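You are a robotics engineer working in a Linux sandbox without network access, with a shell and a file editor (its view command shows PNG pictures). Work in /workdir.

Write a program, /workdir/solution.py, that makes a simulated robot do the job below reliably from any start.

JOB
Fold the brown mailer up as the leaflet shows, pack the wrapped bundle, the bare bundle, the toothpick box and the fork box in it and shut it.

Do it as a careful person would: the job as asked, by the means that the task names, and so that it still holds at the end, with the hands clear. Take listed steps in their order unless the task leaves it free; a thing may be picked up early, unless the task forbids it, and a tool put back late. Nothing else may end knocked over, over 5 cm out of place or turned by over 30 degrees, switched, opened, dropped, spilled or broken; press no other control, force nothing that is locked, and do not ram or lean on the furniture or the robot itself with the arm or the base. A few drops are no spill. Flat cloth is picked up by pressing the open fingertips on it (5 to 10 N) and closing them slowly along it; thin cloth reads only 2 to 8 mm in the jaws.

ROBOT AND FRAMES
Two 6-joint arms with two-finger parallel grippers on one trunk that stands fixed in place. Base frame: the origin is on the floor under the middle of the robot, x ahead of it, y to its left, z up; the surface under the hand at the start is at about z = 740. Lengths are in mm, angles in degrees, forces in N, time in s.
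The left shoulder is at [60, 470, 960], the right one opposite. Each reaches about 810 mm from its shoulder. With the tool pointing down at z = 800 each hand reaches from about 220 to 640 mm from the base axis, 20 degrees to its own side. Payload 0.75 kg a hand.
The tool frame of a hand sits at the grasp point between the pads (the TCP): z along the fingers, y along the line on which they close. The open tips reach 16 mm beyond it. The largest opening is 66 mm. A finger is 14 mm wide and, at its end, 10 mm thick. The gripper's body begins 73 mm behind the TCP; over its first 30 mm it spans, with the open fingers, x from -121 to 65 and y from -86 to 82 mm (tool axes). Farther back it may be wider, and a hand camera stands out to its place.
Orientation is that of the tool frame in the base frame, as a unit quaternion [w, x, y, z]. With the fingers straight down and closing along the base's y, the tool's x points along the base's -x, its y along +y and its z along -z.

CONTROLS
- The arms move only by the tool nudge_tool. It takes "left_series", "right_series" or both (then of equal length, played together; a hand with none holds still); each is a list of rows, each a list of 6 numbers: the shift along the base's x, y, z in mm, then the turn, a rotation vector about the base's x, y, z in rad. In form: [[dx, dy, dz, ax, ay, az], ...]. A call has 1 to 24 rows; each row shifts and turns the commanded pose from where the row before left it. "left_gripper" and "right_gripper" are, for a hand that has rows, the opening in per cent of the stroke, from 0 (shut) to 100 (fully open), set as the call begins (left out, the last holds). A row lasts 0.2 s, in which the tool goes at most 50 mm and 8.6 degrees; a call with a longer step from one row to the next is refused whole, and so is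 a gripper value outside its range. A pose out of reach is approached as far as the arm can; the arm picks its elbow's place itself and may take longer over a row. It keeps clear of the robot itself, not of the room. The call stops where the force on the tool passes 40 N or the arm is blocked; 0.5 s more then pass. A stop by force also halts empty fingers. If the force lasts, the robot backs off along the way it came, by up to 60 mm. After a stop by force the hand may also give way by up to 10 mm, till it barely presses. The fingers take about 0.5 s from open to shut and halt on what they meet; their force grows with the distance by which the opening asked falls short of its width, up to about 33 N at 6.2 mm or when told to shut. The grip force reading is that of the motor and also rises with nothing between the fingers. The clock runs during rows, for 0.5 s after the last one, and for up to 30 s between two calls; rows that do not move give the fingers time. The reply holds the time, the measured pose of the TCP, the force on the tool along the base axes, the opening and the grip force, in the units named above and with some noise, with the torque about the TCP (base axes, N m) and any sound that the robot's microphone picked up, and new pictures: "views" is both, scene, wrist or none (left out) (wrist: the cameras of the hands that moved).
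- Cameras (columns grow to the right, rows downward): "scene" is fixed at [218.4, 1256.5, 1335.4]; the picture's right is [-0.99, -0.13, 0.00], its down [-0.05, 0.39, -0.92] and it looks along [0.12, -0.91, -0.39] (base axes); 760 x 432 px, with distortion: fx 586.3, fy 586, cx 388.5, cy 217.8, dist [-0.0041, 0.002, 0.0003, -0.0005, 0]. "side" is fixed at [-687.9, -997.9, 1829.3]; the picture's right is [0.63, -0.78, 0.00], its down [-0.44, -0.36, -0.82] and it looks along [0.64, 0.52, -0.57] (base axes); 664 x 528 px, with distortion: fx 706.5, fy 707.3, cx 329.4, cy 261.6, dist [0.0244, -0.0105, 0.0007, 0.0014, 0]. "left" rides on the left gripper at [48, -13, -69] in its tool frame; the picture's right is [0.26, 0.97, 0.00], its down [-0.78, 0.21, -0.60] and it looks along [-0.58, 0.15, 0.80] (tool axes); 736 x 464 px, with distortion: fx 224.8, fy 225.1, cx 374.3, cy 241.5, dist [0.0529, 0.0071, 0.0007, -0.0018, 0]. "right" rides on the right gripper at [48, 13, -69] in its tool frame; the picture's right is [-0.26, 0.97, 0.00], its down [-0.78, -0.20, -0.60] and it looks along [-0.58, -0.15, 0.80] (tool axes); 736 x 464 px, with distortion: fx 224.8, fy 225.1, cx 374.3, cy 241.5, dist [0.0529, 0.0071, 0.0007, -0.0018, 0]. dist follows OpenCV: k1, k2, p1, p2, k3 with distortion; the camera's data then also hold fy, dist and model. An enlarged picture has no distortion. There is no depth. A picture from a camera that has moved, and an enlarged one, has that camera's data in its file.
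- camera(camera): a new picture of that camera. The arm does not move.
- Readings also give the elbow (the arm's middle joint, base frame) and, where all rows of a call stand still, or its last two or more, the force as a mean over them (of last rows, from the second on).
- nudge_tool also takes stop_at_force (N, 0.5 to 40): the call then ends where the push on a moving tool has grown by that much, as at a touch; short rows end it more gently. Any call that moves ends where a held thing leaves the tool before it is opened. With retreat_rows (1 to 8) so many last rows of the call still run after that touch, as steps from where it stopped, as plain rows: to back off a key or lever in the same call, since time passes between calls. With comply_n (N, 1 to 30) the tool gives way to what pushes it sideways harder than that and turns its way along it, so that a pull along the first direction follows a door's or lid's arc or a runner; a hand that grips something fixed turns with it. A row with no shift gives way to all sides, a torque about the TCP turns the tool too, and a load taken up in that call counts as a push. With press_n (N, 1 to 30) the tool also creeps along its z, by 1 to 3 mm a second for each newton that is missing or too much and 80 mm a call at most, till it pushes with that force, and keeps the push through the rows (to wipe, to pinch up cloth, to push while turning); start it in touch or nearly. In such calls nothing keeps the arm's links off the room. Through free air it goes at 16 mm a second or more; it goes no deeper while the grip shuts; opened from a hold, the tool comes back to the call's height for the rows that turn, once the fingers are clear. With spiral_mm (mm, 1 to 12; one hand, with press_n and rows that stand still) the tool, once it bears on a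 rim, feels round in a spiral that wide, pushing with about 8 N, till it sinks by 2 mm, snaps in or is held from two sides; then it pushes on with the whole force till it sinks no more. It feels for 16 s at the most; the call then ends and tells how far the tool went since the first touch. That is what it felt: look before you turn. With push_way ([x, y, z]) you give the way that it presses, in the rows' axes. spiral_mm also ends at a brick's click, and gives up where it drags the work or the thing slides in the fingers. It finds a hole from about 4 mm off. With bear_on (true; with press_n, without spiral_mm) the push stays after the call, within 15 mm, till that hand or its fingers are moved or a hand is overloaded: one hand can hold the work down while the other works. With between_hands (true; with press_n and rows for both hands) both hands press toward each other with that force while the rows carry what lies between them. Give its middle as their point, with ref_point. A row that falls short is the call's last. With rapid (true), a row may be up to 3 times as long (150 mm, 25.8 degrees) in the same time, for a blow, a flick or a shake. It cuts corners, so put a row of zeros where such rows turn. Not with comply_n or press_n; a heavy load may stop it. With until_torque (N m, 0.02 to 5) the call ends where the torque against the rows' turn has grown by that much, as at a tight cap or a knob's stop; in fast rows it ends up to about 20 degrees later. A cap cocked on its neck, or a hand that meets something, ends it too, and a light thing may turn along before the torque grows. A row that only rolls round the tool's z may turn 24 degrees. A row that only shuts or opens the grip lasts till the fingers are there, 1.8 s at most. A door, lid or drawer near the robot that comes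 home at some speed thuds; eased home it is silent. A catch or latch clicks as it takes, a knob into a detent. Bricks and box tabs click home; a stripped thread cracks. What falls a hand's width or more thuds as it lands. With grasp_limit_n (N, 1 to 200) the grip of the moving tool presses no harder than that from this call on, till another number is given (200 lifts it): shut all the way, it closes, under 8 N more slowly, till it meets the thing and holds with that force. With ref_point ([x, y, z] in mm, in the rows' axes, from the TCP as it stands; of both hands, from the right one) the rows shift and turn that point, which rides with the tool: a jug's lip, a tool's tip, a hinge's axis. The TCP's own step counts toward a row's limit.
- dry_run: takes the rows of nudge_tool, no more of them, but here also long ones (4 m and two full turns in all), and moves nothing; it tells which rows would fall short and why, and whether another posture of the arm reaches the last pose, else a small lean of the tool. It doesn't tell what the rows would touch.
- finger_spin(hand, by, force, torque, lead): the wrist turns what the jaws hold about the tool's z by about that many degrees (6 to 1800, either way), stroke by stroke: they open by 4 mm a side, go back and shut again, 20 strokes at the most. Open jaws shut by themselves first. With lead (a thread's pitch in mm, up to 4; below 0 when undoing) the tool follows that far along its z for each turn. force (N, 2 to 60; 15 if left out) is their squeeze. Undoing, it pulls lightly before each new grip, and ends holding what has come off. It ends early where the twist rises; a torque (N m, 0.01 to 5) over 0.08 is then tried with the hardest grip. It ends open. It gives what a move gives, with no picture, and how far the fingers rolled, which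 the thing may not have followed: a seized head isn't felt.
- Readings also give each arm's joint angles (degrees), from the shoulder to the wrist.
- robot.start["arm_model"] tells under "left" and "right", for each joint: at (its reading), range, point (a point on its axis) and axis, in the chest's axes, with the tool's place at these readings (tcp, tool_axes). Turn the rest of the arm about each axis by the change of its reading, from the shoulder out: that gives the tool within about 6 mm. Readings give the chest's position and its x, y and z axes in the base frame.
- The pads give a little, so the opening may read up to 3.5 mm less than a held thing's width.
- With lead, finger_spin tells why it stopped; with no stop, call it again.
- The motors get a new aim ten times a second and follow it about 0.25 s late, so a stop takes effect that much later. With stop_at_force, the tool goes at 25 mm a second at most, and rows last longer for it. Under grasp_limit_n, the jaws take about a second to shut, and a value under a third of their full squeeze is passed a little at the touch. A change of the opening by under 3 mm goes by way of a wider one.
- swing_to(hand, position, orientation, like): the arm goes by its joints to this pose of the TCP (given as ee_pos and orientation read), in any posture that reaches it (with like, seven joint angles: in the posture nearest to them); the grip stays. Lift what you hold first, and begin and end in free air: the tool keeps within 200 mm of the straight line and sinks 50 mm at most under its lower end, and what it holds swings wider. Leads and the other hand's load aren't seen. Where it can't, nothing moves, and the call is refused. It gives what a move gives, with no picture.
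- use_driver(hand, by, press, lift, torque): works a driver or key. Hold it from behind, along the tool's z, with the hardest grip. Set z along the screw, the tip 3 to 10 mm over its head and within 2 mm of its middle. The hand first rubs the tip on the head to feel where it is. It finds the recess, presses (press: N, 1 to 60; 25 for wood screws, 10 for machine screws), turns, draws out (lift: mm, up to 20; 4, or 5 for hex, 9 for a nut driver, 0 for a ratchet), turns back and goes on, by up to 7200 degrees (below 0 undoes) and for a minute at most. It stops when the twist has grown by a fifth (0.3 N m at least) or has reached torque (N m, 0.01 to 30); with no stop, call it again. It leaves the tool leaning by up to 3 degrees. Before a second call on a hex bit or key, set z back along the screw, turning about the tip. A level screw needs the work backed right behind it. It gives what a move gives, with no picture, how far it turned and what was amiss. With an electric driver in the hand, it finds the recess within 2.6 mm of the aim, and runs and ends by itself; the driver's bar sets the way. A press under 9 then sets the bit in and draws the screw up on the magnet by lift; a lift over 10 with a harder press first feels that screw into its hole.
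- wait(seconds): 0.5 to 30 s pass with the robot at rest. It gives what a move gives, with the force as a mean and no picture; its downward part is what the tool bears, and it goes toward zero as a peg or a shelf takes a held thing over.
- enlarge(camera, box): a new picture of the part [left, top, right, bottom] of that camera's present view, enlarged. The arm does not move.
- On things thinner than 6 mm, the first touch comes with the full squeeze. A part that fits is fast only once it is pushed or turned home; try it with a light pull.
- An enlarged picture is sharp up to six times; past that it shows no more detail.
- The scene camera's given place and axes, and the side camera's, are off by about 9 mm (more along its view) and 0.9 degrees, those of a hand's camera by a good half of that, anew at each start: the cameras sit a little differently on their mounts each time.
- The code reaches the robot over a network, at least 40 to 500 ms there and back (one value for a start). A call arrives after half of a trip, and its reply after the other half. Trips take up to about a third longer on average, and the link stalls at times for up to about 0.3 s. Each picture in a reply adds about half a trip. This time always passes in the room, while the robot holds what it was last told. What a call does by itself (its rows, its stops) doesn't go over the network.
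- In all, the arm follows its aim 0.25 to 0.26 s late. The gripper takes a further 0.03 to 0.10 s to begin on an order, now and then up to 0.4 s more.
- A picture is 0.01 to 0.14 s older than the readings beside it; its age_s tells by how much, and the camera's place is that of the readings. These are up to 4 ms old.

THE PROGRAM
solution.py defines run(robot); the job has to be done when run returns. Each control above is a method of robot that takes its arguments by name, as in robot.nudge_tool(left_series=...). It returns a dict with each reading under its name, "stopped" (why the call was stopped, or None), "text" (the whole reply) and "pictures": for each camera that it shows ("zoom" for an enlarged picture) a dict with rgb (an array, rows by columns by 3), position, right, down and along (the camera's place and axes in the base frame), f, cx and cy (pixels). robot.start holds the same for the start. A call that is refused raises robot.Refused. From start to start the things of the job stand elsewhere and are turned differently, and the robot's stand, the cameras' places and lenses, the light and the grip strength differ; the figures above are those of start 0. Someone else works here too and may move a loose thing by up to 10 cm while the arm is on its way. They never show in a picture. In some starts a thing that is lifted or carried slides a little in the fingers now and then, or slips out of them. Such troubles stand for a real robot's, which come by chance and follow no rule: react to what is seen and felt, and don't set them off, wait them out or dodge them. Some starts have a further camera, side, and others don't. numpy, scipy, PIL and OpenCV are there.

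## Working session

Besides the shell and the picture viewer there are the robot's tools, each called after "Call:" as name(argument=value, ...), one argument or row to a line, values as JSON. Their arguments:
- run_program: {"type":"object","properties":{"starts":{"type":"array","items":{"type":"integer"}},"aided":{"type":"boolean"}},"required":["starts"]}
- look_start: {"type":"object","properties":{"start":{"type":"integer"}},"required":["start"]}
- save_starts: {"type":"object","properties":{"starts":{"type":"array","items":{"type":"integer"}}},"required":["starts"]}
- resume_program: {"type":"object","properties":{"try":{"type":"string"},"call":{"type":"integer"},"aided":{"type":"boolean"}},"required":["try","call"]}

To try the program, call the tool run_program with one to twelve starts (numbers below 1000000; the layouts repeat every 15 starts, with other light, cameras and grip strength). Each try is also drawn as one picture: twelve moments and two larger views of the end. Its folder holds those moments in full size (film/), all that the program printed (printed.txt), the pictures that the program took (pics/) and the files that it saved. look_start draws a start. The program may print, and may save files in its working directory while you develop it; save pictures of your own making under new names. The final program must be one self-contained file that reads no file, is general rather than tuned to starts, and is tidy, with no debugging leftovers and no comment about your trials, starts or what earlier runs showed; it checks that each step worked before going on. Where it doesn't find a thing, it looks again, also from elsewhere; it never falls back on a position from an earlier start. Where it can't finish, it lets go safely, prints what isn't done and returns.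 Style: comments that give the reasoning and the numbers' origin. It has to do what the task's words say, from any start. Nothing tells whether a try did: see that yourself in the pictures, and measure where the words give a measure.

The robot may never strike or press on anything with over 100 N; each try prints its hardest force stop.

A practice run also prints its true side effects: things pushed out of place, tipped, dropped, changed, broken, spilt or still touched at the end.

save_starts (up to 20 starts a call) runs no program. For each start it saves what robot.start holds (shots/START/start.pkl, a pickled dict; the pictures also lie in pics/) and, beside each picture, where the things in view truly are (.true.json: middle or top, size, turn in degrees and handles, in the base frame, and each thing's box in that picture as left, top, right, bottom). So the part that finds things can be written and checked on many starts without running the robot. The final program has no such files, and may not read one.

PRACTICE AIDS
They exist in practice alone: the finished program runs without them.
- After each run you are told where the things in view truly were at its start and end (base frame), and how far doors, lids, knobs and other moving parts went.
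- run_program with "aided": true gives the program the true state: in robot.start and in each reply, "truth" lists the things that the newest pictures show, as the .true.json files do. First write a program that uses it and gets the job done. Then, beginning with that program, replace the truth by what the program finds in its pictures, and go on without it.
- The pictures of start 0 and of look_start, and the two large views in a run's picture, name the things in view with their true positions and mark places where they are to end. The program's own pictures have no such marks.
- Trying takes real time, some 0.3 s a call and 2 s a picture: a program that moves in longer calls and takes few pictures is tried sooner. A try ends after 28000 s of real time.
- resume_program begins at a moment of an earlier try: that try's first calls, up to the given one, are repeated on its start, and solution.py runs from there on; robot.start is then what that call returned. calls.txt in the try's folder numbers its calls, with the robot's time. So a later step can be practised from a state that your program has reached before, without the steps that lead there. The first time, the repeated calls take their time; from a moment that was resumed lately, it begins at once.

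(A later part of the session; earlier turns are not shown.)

```bash
cd /workdir; ls; wc -l src/*.py
```

```text
__pycache__
bak
build.sh
exp
pics
runs
shots
solution.py
src
start0
tmp
  104 src/a_math.py
   80 src/b_kin.py
   99 src/c_mailer.py
   63 src/d_view.py
  198 src/e_fit.py
  103 src/e_shape.py
  127 src/e_things.py
  155 src/f_arm.py
   45 src/g_calib.py
  165 src/h_job.py
  155 src/i_walls.py
  113 src/j_sides.py
  108 src/k_pack.py
  150 src/l_lid.py
   34 src/m_main.py
   58 src/x_geom.py
  119 src/y_debug.py
 1876 total
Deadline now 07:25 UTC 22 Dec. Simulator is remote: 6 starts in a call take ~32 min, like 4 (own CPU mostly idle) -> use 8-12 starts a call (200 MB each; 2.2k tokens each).
Run 078: 300, 302, 303 done; 301, 308 blank pushed 75 mm in the front lift; 305 box dragged while packing.
```

```bash
cd /workdir; cat src/f_arm.py src/h_job.py
```

```text
# ---------------------------------------------------------------------------
# Moving the arms
# ---------------------------------------------------------------------------
# A joint rests behind its command by sag and friction. In degrees, fitted to logged free moves:
# SAG per N m of the arm's own weight, and DRAG plus LOAD_DRAG per N m against the way it last turned.
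SAG = np.array([0, 0.2, 0.083, 0.3, 0.18, 0])
DRAG = np.array([0.17, 0.62, 0.0, 0.15, 0.28, 0.18])
LOAD_DRAG = np.array([0, 0.08, 0.15, 0, 0, 0])
GIVE = 1 / np.array([2.4, 4.6, 4.0, 0.9, 1.4, 0.3])       # degrees per N m from outside
NO_PUSH = np.zeros(3)


class Arm:
    """Turns wanted true poses into commanded ones, and readings into true poses."""

    def __init__(self, start, hand):
        self.name = hand
        self.chain = Chain(start, hand)
        self.offset = np.zeros(6)        # true joint angles less their readings
        view = View(start["pictures"][hand])
        self.tint = table_tint(view)
        self.given_mount = inv(read_pose(start, hand)) @ view.given
        self.mount = self.given_mount    # the camera in the tool frame
        self.update(start)
        self.trim = np.zeros(6)          # what is learnt of the lag beyond the fitted figures
        self.rebase()

    def update(self, reply):
        self.joints = self.chain.inverse(read_pose(reply, self.name), reply[self.name + "_joint angles"][5] < 0)
        self.opening = reply[self.name + "_opening"]
        self.force = np.array(reply[self.name + "_ft_force"])

    @property
    def pose(self):
        return self.chain.forward(self.joints + self.offset)

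    @property
    def goal(self):
        return self.chain.forward(self.aim + self.offset)

    def weight_torque(self, q):
        """N m at each joint, from rough link masses (kg) of an arm of this size."""
        T, axes, points = self.chain.frames(q)
        elbow, wrist = points[2], points[3]
        links = ((0.8, 0.69 * elbow + 0.31 * points[0], 2), (0.32, 0.65 * elbow + 0.35 * wrist, 3),
                 (0.41, 0.15 * elbow + 0.85 * wrist, 4), (0.72, apply(T, [-8, 0, -100]), 6))
        torque = np.zeros(6)
        for mass, centre, carried_by in links:
            torque[:carried_by] += (np.cross(centre - points, -0.00981 * mass * EZ) * axes).sum(1)[:carried_by]
        return torque

    def command(self, q):
        load = self.weight_torque(q)
        T, axes, points = self.chain.frames(q)
        effort = (np.cross(tip_of(T) - points, self.push / 1000) * axes).sum(1)
        friction = self.heading * (DRAG + LOAD_DRAG * np.abs(load - effort))
        return self.chain.forward(q - SAG * load + GIVE * effort + friction + self.trim)

    def rebase(self):
        """At the start and after a stop the robot is told to stay just where it is."""
        self.aim = self.joints.copy()    # the readings that the last row asked for
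        self.heading = np.zeros(6)       # -1..1: which way each joint last turned
        self.push = NO_PUSH              # N that the fingertips are to put on what they touch
        self.sent = self.command(self.aim)

    def row(self, joints, push):
        """The row that brings the arm to these true joint angles, pushing there with that force."""
        q = joints - self.offset
        self.heading = np.clip(self.heading + (q - self.aim) / 0.15, -1, 1)
        self.aim, self.push = q, push
        before, self.sent = self.sent, self.command(q)
        return [*(self.sent[:3, 3] - before[:3, 3]), *logm(self.sent[:3, :3] @ before[:3, :3].T)]


def hand_pose(place, along, across, point=TIP):
    """The TCP pose with the tool's `point` at `place`, the fingers pointing `along`, the camera toward `across`."""
    z = unit(along)
    x = unit(across - z * np.dot(across, z))
    R = np.column_stack([x, np.cross(z, x), z])
    return pose(R, place - R @ point)


class Rig:
    """Both arms, moved together along paths of true poses."""

    def __init__(self, robot):
        self.robot = robot
        self.arms = {hand: Arm(robot.start, hand) for hand in HANDS}
        self.reply = robot.start

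    def move(self, paths, speed=120.0, grip=None, free=(), pause=0, **options):
        """Runs each hand through its list of poses, or of (pose, push); the k-th ones are reached together.

        Hands named in `free` end in free air, so what they miss their aim by is learnt as trim.
        """
        paths = {hand: [w if isinstance(w, tuple) else (w, NO_PUSH) for w in (path if isinstance(path, list) else [path])]
                 for hand, path in paths.items()}
        plan = {hand: [(arm.aim + arm.offset, arm.push)] for hand, arm in self.arms.items()}
        for k in range(max(map(len, paths.values()), default=1)):
            legs, rows = {}, 1
            for hand, arm in self.arms.items():
                a, pushed = plan[hand][-1]
                b, push = a, pushed
                if k < len(paths.get(hand, ())):
                    T, push = paths[hand][k]
                    if arm.chain.margin(T) < 0:
                        raise Trouble(f"the {hand} arm does not reach far enough")
                    b = arm.chain.inverse(T)
                legs[hand] = a, b, pushed, push
                # A row lasts 0.2 s and changes a push by 3 N at most.
                rows = max(rows, arm.chain.length(a, b) / (0.2 * speed), np.linalg.norm(push - pushed) / 3)
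            for hand, (a, b, pushed, push) in legs.items():
                plan[hand] += [(self.arms[hand].chain.between(a, b, s), pushed + s * (push - pushed))
                               for s in steps(0, 1, 1 / (rows - 0.05))]
        plan = {hand: rows[1:] + rows[-1:] * pause for hand, rows in plan.items()}
        PLAN(self, plan, speed, grip)
        rows = []
        for step in zip(plan["left"], plan["right"]):
            row = np.array([self.arms[hand].row(*aim) for hand, aim in zip(HANDS, step)])
            # Where joints turn back, the allowance for friction can carry a row past its limits (50 mm, 0.15 rad).
            parts = int(max(np.linalg.norm(row[:, :3], axis=1).max() / 49, np.linalg.norm(row[:, 3:], axis=1).max() / 0.147)) + 1
            rows += [row / parts] * parts
        for first in range(0, len(rows), 24):
            call = {hand + "_series": np.array(rows[first:first + 24])[:, k].tolist() for k, hand in enumerate(HANDS)}
            if first == 0:
                call.update({hand + "_gripper": float(np.clip(100 * mm / OPEN, 0, 100)) for hand, mm in (grip or {}).items()})
            self.take(self.robot.nudge_tool(**call, **options))
            TRACE(self, HANDS)
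            if self.reply["stopped"] or "hand out of reach" in self.reply["text"]:
                for arm in self.arms.values():
                    arm.rebase()
                raise Halt(self.reply["stopped"] or "an arm fell short")
        for hand in free:
            arm = self.arms[hand]
            arm.trim += 0.6 * np.clip(arm.aim - arm.joints, -0.6, 0.6)

    def take(self, reply):
        self.reply = reply
        self.clicks = getattr(self, "clicks", 0) + sum(line.count("click") for line in reply["text"].split("\n") if line.startswith("heard"))
        for arm in self.arms.values():
            arm.update(reply)

    def wait(self, seconds):
        for part in np.diff([*range(0, seconds, 30), seconds]):
            self.take(self.robot.wait(seconds=float(part)))

    def set_grip(self, hand, mm):
        """The fingers take up to a second, delays included; rows that stand still give them that time."""
        self.move({}, grip={hand: mm}, pause=3)

    def back_off(self, hand, mm):
        """The pose that far back along the fingers."""
        return self.arms[hand].goal @ pose(p=(0, 0, -mm))


PARK = (-50, 255, 115)
# Tip, way of the fingers and side of the camera, from which a hand sees its half of the mailer past its open fingers.
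LOOKOUTS = (((-70, 150, 170), (0.4, -0.4, -1), (-1, 0.7, 0)), ((-20, 260, 200), (0, -0.5, -1), (-0.3, 1, 0)))


class Cell(Rig):
    """The arms together with what is known of the cameras and the mailer."""

    def __init__(self, robot):
        super().__init__(robot)
        self.frame = None                # the mailer's pose on the table
        self.angles = dict.fromkeys(HINGES + ["rock"], 0.0)
        self.scene_start = View(robot.start["pictures"]["scene"])
        self.scene = self.scene_start.given      # the scene camera's true pose, once it is calibrated

    def at(self, hand, place, along=(0, 0, -1), across=(-1, 0, 0), point=TIP):
        """A hand's pose, given in the mailer's frame as for the left hand and mirrored for the right one."""
        mirror = np.array([1, SIDE[hand], 1])
        return self.frame @ hand_pose(mirror * place, mirror * along, mirror * across, mirror * point)

    def on(self, hand, panel, angles, place, along, across, point=TIP, frame=None):
        """The same in the flat coordinates of a panel, with the creases at these angles."""
        mirror = np.array([1, SIDE[hand], 1])
        poses = panel_poses(self.frame if frame is None else frame, {**self.angles, **angles})
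        return poses[panel] @ hand_pose(mirror * place, mirror * along, mirror * across, mirror * point)

    def shifted(self, T, *shift):
        return pose(p=self.frame[:3, :3] @ shift) @ T

    def parked(self, hand, like=None):
        """Upright beside the mailer, where the hand has room to roll; rolled as it is for the pose `like`."""
        arm = self.arms[hand]
        T = self.at(hand, PARK)
        T[:2, 3] = np.clip(T[:2, 3] * (1, SIDE[hand]), (290, 200), (400, 400)) * (1, SIDE[hand])
        q, w = arm.chain.inverse(T), arm.chain.inverse(arm.goal if like is None else like)
        q[5] = np.clip(w[5] + w[3] * np.cos(np.radians(w[4])), -170, 170)
        return arm.chain.forward(q)

    def park(self, *hands):
        self.move({hand: self.parked(hand) for hand in hands}, speed=170)

    def travel(self, goals, opening=0.0):
        self.move({hand: [self.parked(hand), self.parked(hand, T), T] for hand, T in goals.items()}, speed=170,
                  grip=dict.fromkeys(goals, opening), free=goals)

    def withdraw(self):
        """Lets go and takes both hands out of the work: back along the fingers, up, outward and then to the side."""
        self.move({hand: arm.goal for hand, arm in self.arms.items()}, pause=3,
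                  grip={hand: min(arm.opening + 10, OPEN) for hand, arm in self.arms.items() if arm.opening > 1})
        for hand in HANDS:
            arm = self.arms[hand]
            T = next(T for T in (self.back_off(hand, 45), self.shifted(arm.goal, 0, 0, 30), arm.goal) if arm.chain.margin(T) >= 0)
            _, y, z = apply(inv(self.frame), tip_of(T))
            up = self.shifted(T, 0, 0, max(0, 90 - z))
            out = self.shifted(up, 0, SIDE[hand] * max(0, 230 - SIDE[hand] * y), 0)
            self.move({hand: [T for T in (T, up, out) if arm.chain.margin(T) >= 0] + [self.parked(hand)]}, speed=70)

    def hand_view(self, hand):
        view = View(self.robot.camera(camera=hand)["pictures"][hand])
        view.pose, view.tint = self.arms[hand].pose @ self.arms[hand].mount, self.arms[hand].tint
        return view

    def scene_view(self, width=640.0):
        """The mailer's part of the scene camera's picture, enlarged."""
        whole = self.scene_start
        middle, depth = whole.project(apply(self.frame, (50, 0, 50)), self.scene)
        half = whole.size / whole.size[0] * width / 2 / depth * whole.K[0, 0]
        middle = np.clip(middle, half, whole.size - half)
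        view = View(self.robot.enlarge(camera="scene", box=[int(v) for v in (*(middle - half), *(middle + half))])["pictures"]["zoom"])
        view.pose, view.tint = self.scene @ inv(whole.given) @ view.given, table_tint(whole)
        return view

    def look(self, hands, expected=None, mishaps=()):
        """Measures the mailer from where these hands are and with the scene camera. `expected` holds the angles that
        the last step should have left, `mishaps` those that it may have left. Tells whether the mailer was made out."""
        views = [self.hand_view(hand) for hand in hands] + [self.scene_view()]
        states = [(self.frame, {**self.angles, **angles}) for angles in ([expected, {}, *mishaps] if expected else [{}])]
        loose = [name for name in expected or () if name != "rock"]
        SHOT(self, views, states, loose)
        state, misfit = find_mailer(views, states, loose)
        LOOKED(self, state, misfit, expected or {})
        if misfit < 0.09:
            self.frame, self.angles = state
        return misfit < 0.09

    def shows(self, hand, angles):
        """Whether the pictures fit these angles better than those last measured."""
        shape = Silhouette([self.hand_view(hand), self.scene_view()], self.frame)
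        LOG("shows", shape.score((self.frame, {**self.angles, **angles})) - shape.score((self.frame, self.angles)), ANG(self.robot.last))
        return shape.score((self.frame, {**self.angles, **angles})) > shape.score((self.frame, self.angles))

    def inspect(self, expected=None, mishaps=()):
        for lookout in LOOKOUTS:
            self.travel({hand: self.at(hand, *lookout) for hand in HANDS}, OPEN)
            if self.look(HANDS, expected, mishaps):
                return
        raise Trouble("the mailer is not as expected, and its shape cannot be made out")

    def until(self, what, done, action, expected=None, mishaps=(), tries=3):
        """Repeats a step, with a look after each try, till it has worked."""
        for _ in range(tries):
            if done():
                return
            LOG("STEP", what, "t=%.0f" % self.reply["time_s"])
            try:
                action()
            except Trouble as halt:
                LOG("HALT", halt)
                self.withdraw()
            self.inspect(expected, mishaps)
            SAVE(self, what.replace(" ", "_"))
        if not done():
            raise Trouble(f"could not {what}")

    def slide(self, target):
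        """Clamps the mailer between the two hands and slides it: flat by the back ears' edges, else by its side walls."""
        flat = self.angles["back"] < 45
        x, y, z, lean, down = (78, 184.5, -1, -0.1, 3) if flat else (0, 141, 24, 0.7, 0)
        edge, level = TIP - PAD_Y * EY, dict.fromkeys(HANDS, z)

        def clamp(gap, up=0.0, squeeze=0.0):
            return {hand: (self.at(hand, (x, y + gap, level[hand] + up), (0, -lean, -1), -EX, edge),
                           -SIDE[hand] * squeeze * self.frame[:3, 1] - down * (up == 0) * EZ) for hand in HANDS}
        self.travel({hand: T for hand, (T, _) in clamp(14, 25).items()})
        self.move({hand: (T, 2.5 * push) for hand, (T, push) in clamp(12).items()}, speed=25)
        if flat:
            level.update({hand: np.clip(apply(self.arms[hand].pose, TIP - SIDE[hand] * PAD_Y * EY)[2] - TABLE, -6, 3) for hand in HANDS})
        self.move({hand: [clamp(12)[hand], clamp(0, 0, 5)[hand]] for hand in HANDS}, speed=20)
        LOG("clamp", level["left"], level["right"], *[(tip_of(a.pose) - tip_of(a.goal)) @ self.frame[:3, :3] for a in self.arms.values()])
        start, path = self.frame, []
        for s in steps(0, 1, 0.2):
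            self.frame = blend(start, target, s)
            path.append(clamp(0, 0, 5))
        self.move({hand: [stage[hand] for stage in path] for hand in HANDS}, speed=30)
        self.move({hand: [clamp(*stage)[hand] for stage in ((0, 0), (10, 2), (14, 25))] for hand in HANDS}, speed=50)

    def line_up(self, target):
        def there():
            off = inv(target) @ self.frame
            return np.linalg.norm(off[:2, 3]) < 8 and abs(yaw_of(off)) < 2.5
        self.until("line up the mailer", there, lambda: self.slide(target))

    def survey(self):
        """Finds the blank and calibrates both arms and the scene camera on it."""
        start = self.robot.start
        self.frame = find_blank(View(start["pictures"]["left"]))[0]
        stations = (((-30, 170, 190), (0, 0, -1), (-1, 0.6, 0)), ((-70, 140, 120), (0.35, -0.2, -1), (-1, 0.1, 0)),
                    ((10, 200, 120), (0, -0.5, -1), (-0.2, 1, 0)), ((-70, 200, 90), (0.1, -0.4, -1), (-0.8, 0.8, 0)),
                    ((-40, 130, 110), (-0.1, 0, -1), (-1, -0.3, 0)), LOOKOUTS[0])
        sightings, views = [], {hand: [] for hand in HANDS}
        for station in stations:
            self.move({hand: self.at(hand, *station) for hand in HANDS}, free=HANDS, pause=1)
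            for hand in HANDS:
                view = self.hand_view(hand)
                views[hand].append(view)
                seen = sight_blank(view)
                if seen:
                    sightings.append((hand, self.arms[hand].joints, 0, *seen))
        mounts = {hand: fit_mount(views[hand], self.arms[hand].given_mount) for hand in HANDS}
        (self.frame,), misses = calibrate(self.arms, sightings, mounts, [self.frame])
        view = self.scene_view()
        self.scene = self.frame @ sight_blank(view)[0] @ inv(view.given) @ self.scene_start.given
        LOG("survey", len(sightings), misses, self.frame[:2, 3], yaw_of(self.frame), *[self.arms[h].offset for h in HANDS], untwist(inv(self.scene_start.given) @ self.scene) * ([1] * 3 + [57] * 3))
```

```bash
cd /workdir; cat src/i_walls.py src/j_sides.py
```

```text
FACE = np.array([PAD_X, 0, TIP[2]])      # the lower edge of the shut fingers' face on the camera's side
UPRIGHT = 68.0
STRIDE = 46.0


class Walls(Cell):
    def hold_down(self, hand, T, force=15.0):
        """Sets the shut fingers on the card at the pose T and presses."""
        self.move({hand: pose(p=25 * EZ) @ T}, grip={hand: 0}, free=[hand])
        self.move({hand: [T, (T, -force * EZ)]}, speed=30)

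    def lift_edge(self, hand, crease, radius, rest, top, push):
        """Raises a panel by its cut edge from the angle `rest` to `top`, while the other hand holds the mailer.
        `crease` lies on the table with x from that edge to the crease. Returns the function that goes on along the arc.

        No finger gets under card that lies flat. So one of the spread fingers butts the edge and takes it 10 mm up by
        friction; the hand rolls till the other finger's end is 6 mm below the card, and that one takes over as a ramp.
        """
        holder, way = other(hand), crease[:3, 0]
        held, press = self.arms[holder].goal, self.arms[holder].push
        half, level, low = STRIDE / 2 + PAD_Y, 0.0, np.degrees(10 / radius)

        def finger(angle, lean, roll=0.0, yaw=0.0, corner=0, up=6.0, gap=0.0):
            R = rot(EZ, -yaw) @ rot(EY, -lean) @ rot(EX, roll) @ np.diag([1.0, -1, -1])
            place = (-radius * np.cos(np.radians(angle)) - gap, corner * half, radius * np.sin(np.radians(angle)) + level)
            return crease @ pose(R, place - R @ (FACE - corner * half * EY - up * EZ))

        def bear(poses, forces, rise, speed):
            forces = np.broadcast_to(forces, len(poses))
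            self.move({hand: [(T, force * way + rise * EZ) for T, force in zip(poses, forces)],
                       holder: [(held, press - 0.6 * force * way) for force in forces]}, speed=speed)

        def arc(angles, forces, rise=1.0):
            bear([finger(a, min(a - 1, 24), up=np.interp(a, (22, 45), (6, 8))) for a in angles], forces, rise, 40)

        def first(angle, gap=0.0, roll=-2):
            return finger(angle, -5, roll, 3, 1, 0, gap)

        def ahead():
            """Without card to bear on, each newton of the push carries the fingers about 2.5 mm on."""
            return (tip_of(self.arms[hand].pose) - tip_of(self.arms[hand].goal)) @ way

        def walk():
            nonlocal level, radius
            self.move({hand: first(low, 9)}, speed=60, grip={hand: STRIDE}, free=[hand])
            self.move({hand: [first(0, 7), (first(0, 7), -7 * EZ)]}, speed=20)
            level = np.clip(apply(self.arms[hand].pose, FACE - half * EY)[2] - TABLE, -6, 4)
            self.move({hand: [(first(0, 7), -2 * EZ), (first(0), -2 * EZ)]}, speed=15)
            bear([first(0)], push, -1, 10)
            LOG("butt", level, ahead())
            if ahead() > 1.5 * push:
                return False
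            radius -= np.clip(ahead(), -3, 3)
            bear([first(0.9 * low), first(low, roll=5.3), finger(low, -5, 5.3, 0, 1, 0), finger(low, -5, 5.3, -3, -1)], push, 0, 20)
            bear([finger(1.2 * low, 0, 0, -3, -1), finger(1.6 * low, 4)], push, 0.5, 40)
            LOG("lift", ahead(), ANG(self.reply))
            return ahead() < 1.5 * push
        if rest > 6:
            self.move({hand: finger(rest, min(rest - 1, 24), gap=14)}, speed=60, grip={hand: STRIDE}, free=[hand])
            bear([finger(rest, min(rest - 1, 24))], push / 2, 0, 15)
        else:
            for _ in range(4):
                if walk():
                    break
                bear([finger(2 * low, 0), finger(2 * low, 0, gap=14)], 0, 0, 40)
            else:
                raise Halt("an edge keeps slipping off the fingers")
        angles = steps(max(rest, 1.6 * low), top, 5)
        arc(angles, np.interp(angles, (10, 30), (0.7 * push, push - 3)))
        return arc

    def raise_front_edge(self):
        hold = self.at("left", (103, max(25, 70 - self.frame[1, 3]), CARD))
        self.travel({"left": pose(p=70 * EZ) @ hold, "right": self.at("right", (-125, 110, 110), across=EX)})
        self.hold_down("left", hold)
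        self.angles["rock"] = rest = self.angles["back"]
        if rest > 28:
            return
        self.move({"right": self.at("right", (-130, 0, 50 + 2 * rest), across=EX)})
        arc = self.lift_edge("right", self.frame @ pose(p=HALF_DEPTH * EX), HALF_DEPTH + 112, rest, 66, 6)
        self.wait(20)
        arc(steps(66, 34, 5), 1, 0)
        self.move({"right": self.shifted(self.arms["right"].goal, -22, 0, -5)}, speed=25)

    def fold_front_wall(self):
        def grip(angle, frame, x=-86.0):
            return self.on("right", "front", {"front": angle}, (x, 95, 0), (1, -0.22, 0), EY, frame=frame)

        def slanted(tilt, x):
            raised = tilted(self.frame, tilt)
            front = panel_poses(raised, self.angles)["front"]
            return front @ turn_about(np.array([-99.0, 0, 0]), EY, max(0, 22 - rest)) @ inv(front) @ grip(rest, raised, x)
        rest, tilt = self.angles["front"], max(self.angles["rock"], 35)
        self.move({"right": slanted(tilt, -132)}, grip={"right": 60}, free=["right"])
        if not self.look(["right"], {"rock": tilt, "back": tilt}) or self.angles["rock"] < 26:
            raise Halt("the front edge has not stayed up")
        flat, rest, tilt = self.frame, self.angles["front"], self.angles["rock"]
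        home = on_table(361, flat[1, 3], 4)
        self.move({"right": [slanted(tilt, -128), slanted(tilt, -86)]}, speed=60)
        self.pinch("right")
        self.move({"left": [self.arms["left"].goal, self.back_off("left", 50), self.at("left", (0, 230, 170))]})
        first = max(rest, 40)
        self.move({"right": [grip(a, tilted(flat, tilt)) for a in steps(max(rest, 22), first, 8)]}, speed=50)
        self.move({"right": [(grip(first + s * (80 - first), tilted(flat, tilt * (1 - s))), -4 * EZ) for s in steps(0, 1, 0.2)]}, speed=50)
        self.move({"right": [(grip(80 + 25 * s, blend(flat, home, s)), -3 * EZ) for s in steps(0, 1, 0.2)]}, speed=50)
        self.frame = home
        self.angles.update(rock=0.0, front=80.0)
        self.move({"right": [(grip(a, home), -6 * EZ) for a in steps(105, 131, 6)]}, speed=50)
        self.wait(40)
        self.move({"right": [grip(a, home) for a in steps(131, 80, 8)]}, speed=50)

    def pinch(self, hand):
        """Shuts the jaws on card, on which they read 1.6 to 2.8 mm."""
        self.set_grip(hand, 0)
        LOG("pinch", self.arms[hand].opening, ANG(self.reply))
        if not 0.8 < self.arms[hand].opening < 8:
            raise Halt("the jaws missed the card")

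    def fold_back_wall(self):
        def grip(angle, y=102.0):
            return self.on("left", "tuck", {"back": angle}, (242, y, 0), -EY, EX)
        self.move({"left": [grip(self.angles["back"] + 25, 200), grip(self.angles["back"], 150)]}, grip={"left": 60}, free=["left"])
        if not self.look(["left"], {"back": self.angles["back"], "front": 80.0}) or self.angles["back"] < 20:
            raise Halt("the lid is not where it can be gripped")
        rest = self.angles["back"]
        self.move({"left": [grip(rest, 145), grip(rest)]}, speed=60)
        self.pinch("left")
        self.set_grip("right", 24)
        self.move({"right": self.back_off("right", 55)})
        self.move({"right": self.at("right", (0, 40, 85), (0.25, 0, -1), EX)}, grip={"right": 0})
        self.hold_down("right", self.at("right", (0, 25, CARD), (0.25, 0, -1), EX))
        self.move({"left": [grip(a) for a in steps(rest, 90, 6)]}, speed=60)
        self.move({"left": [(grip(90), -8 * EZ)], "right": [self.arms["right"].goal]}, speed=60)
        self.move({"right": [self.back_off("right", 70), self.at("right", (-60, 260, 130), across=(0, 1, 0))]})
        self.angles["back"] = 77.0
        self.move({"left": [(grip(a), -8 * EZ) for a in steps(90, 133, 6)]}, speed=60)
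        LOG(ANG(self.reply))
        self.wait(40)
        self.move({"left": [(grip(a), -4 * EZ) for a in steps(133, 80, 6)]}, speed=60)
        self.move({"left": grip(80)})
        self.set_grip("left", 50)
        self.move({"left": self.back_off("left", 60)})
        self.move({"left": self.shifted(self.arms["left"].goal, -100, 60, 0)})

    def fold_long_walls(self):
        if self.angles["front"] < UPRIGHT or self.angles["rock"] > 4:
            self.raise_front_edge()
            self.fold_front_wall()
        else:
            T = self.at("right", (22, 25, CARD), (0, -0.2, -1), EX)
            self.travel({"right": pose(p=130 * EZ) @ T, "left": self.at("left", (0, 230, 170))})
            self.hold_down("right", T)
        self.fold_back_wall()


HEEL = np.array([-PAD_X, 0, TIP[2]])
CROOK = np.array([-PAD_X, 0, LEDGE])


class Sides(Walls):
    def hold_floor(self, hand, y=35.0):
        T = self.at(hand, (-3, y, CARD), (0.25, -0.1, -1), EX)
        self.travel({hand: pose(p=85 * EZ) @ T})
        self.hold_down(hand, T, 20.0)

    def leave_floor(self, hand):
        T = self.arms[hand].goal
        self.move({hand: [T, pose(p=85 * EZ) @ T]}, speed=90)
        self.park(hand)

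    def ear_finger(self, hand, wall, angle, gap=0.0):
        """The shut fingers' end against the outer face of an ear that stands at this angle."""
        along, across = ((0.15, -0.1 - angle / 700, -1), -EX) if wall == "front" else ((0.2, -1.05 - angle / 900, -1), -EX)
        R = self.at(hand, (0, 0, 0), along, across)[:3, :3]
        ear = panel_poses(self.frame, {**self.angles, f"{hand} {wall} ear": angle})[f"{hand} {wall} ear"]
        stout = np.abs(ear[:3, 2] @ R[:, :2]) @ (PAD_X, PAD_Y)
        x = (HALF_DEPTH + 29) * (-1 if wall == "front" else 1)
        return pose(R, apply(ear, (x, SIDE[hand] * (EAR_Y + 36), -CARD / 2 - stout - gap)) - R @ TIP)

    def fold_ears(self, hand):
        self.park(hand)
        self.hold_floor(other(hand))
        for wall in ("front", "back"):
            rest = self.angles[f"{hand} {wall} ear"]
            if rest > UPRIGHT:
                continue
            first = self.ear_finger(hand, wall, rest, 12)
            self.travel({hand: first @ pose(p=(0, 0, -70))})
            self.move({hand: first}, speed=80)
            self.move({hand: [self.ear_finger(hand, wall, a) for a in steps(rest, 134, 12)]}, speed=50)
            LOG(hand, wall, ANG(self.reply))
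            self.wait(10)
            self.move({hand: [self.ear_finger(hand, wall, a) for a in steps(134, 62, 12)]}, speed=50)
            self.move({hand: self.back_off(hand, 70)}, speed=90)
        self.park(hand)
        self.leave_floor(other(hand))

    def fold_side(self, hand):
        self.park(hand)
        self.hold_floor(other(hand), 80)
        self.raise_side(hand)
        self.roll_side(hand)
        self.shut_side(hand)
        self.park(hand)
        self.leave_floor(other(hand))

    def raise_side(self, hand):
        s, radius, rest = SIDE[hand], INNER_END + TAB - HALF_LENGTH, self.angles[f"{hand} outer"]
        if rest > 6:
            self.travel({hand: self.at(hand, (0, 271, 100), across=-EY)}, STRIDE)
        else:
            self.travel({hand: self.at(hand, (0, 240, 40), across=-EY)}, STRIDE)
            self.move({hand: [self.at(hand, (0, y, 10), across=-EY) for y in (240, 282)]}, speed=50)
        self.lift_edge(hand, self.frame @ pose(rot(EZ, -90 * s), s * HALF_LENGTH * EY), radius, rest, max(45, rest + 7), 4)
        if rest < 20 and not self.shows(hand, {f"{hand} outer": 36.0, f"{hand} top": 10.0, f"{hand} inner": 10.0}):
            raise Halt("the side flap has slipped off the fingers")
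        self.set_grip(hand, 0)
        LOG("45", ANG(self.reply))

    def side_finger(self, hand, y, z, lean, point, x=-25.0):
        """The shut fingers at a side wall, the camera inward and the wrist leaning outward."""
        return self.at(hand, (x, y, z), (0, -np.tan(np.radians(lean)), -1), -EY, point)

    def on_inner_wall(self, hand, angle, radius, push, z=64.0):
        """Pushes the inner wall, turned in by this angle from upright, at that far from its crease."""
        c, s = np.cos(np.radians(angle)), np.sin(np.radians(angle))
        T = self.side_finger(hand, 135 - radius * s + CARD / 2 * c, z + radius * c + CARD / 2 * s, 38, FACE if angle < 52 else HEEL)
        return T, push * self.frame[:3, :3] @ (0, -SIDE[hand] * c, -s)

    def roll_side(self, hand):
        radius = INNER_END - HALF_LENGTH - 10
        self.move({hand: [self.side_finger(hand, HALF_LENGTH + 1.5 + radius * np.cos(a), radius * np.sin(a), 24 + 14 * s, FACE, -25 * s)
                          for s in steps(0, 1, 0.2) for a in [np.radians(45 + 45 * s)]]}, speed=70)
        LOG("up", ANG(self.reply))
        self.move({hand: [self.on_inner_wall(hand, *step, z=61) for step in ((20, 45, 0), (40, 42, 2), (65, 34, 4), (90, 29, 6))]}, speed=40)
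        LOG("over", ANG(self.reply))
        self.move({hand: [self.on_inner_wall(hand, *step) for step in ((110, 26, 8), (125, 25, 9), (140, 25, 10))]}, speed=30)
        LOG("down", ANG(self.reply))

    def lean_on(self, paths, **options):
        """A move under a heavy push. The joints' friction can lift the reading to the robot's 40 N stop."""
        for _ in range(3):
            try:
                return self.move(paths, **options)
            except Halt:
                pass

    def shut_side(self, hand):
        held = self.arms[other(hand)].goal
        self.clicks = 0
        for attempt in range(4):
            for lean in (38, 30, 23, 17, 12, 7, 2, -2, -6, -9, -12, -14, -16) + (-16,) * 8:
                T = self.side_finger(hand, np.interp(lean, (0, 38), (123, 133)), np.interp(lean, (-16, 38), (58, 66)), lean, CROOK)
                force = self.frame[:3, :3] @ (0, SIDE[hand] * np.interp(lean, (10, 38), (15, 0)), -np.interp(lean, (0, 38), (28, 20)))
                self.lean_on({hand: (T, force), other(hand): (held, -20 * EZ - 0.6 * force * (1, 1, 0))}, speed=20)
                self.wait(4)
                crook = apply(inv(self.frame) @ self.arms[hand].pose, CROOK)
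                if lean in (38, 12, -6, -16): LOG(lean, crook, np.round(self.arms[hand].force).astype(int), ANG(self.reply))
                if self.clicks >= 2 or crook[2] < 52:
                    break
            self.lean_on({hand: (T, force / 3), other(hand): (held, -20 * EZ)}, speed=20)
            if self.clicks >= 2:
                break
            self.lean_on({hand: [(self.side_finger(hand, 124, 74, 5, CROOK), force * (0.5, 0.5, 0)), self.on_inner_wall(hand, 145, 25, 9)]}, speed=30)
            LOG("again", ANG(self.reply))
        self.move({hand: [self.side_finger(hand, 120, 66, -6, CROOK), self.side_finger(hand, 120, 80, 3, CROOK), self.side_finger(hand, 135, 125, 3, CROOK, -35)]}, speed=60)
```

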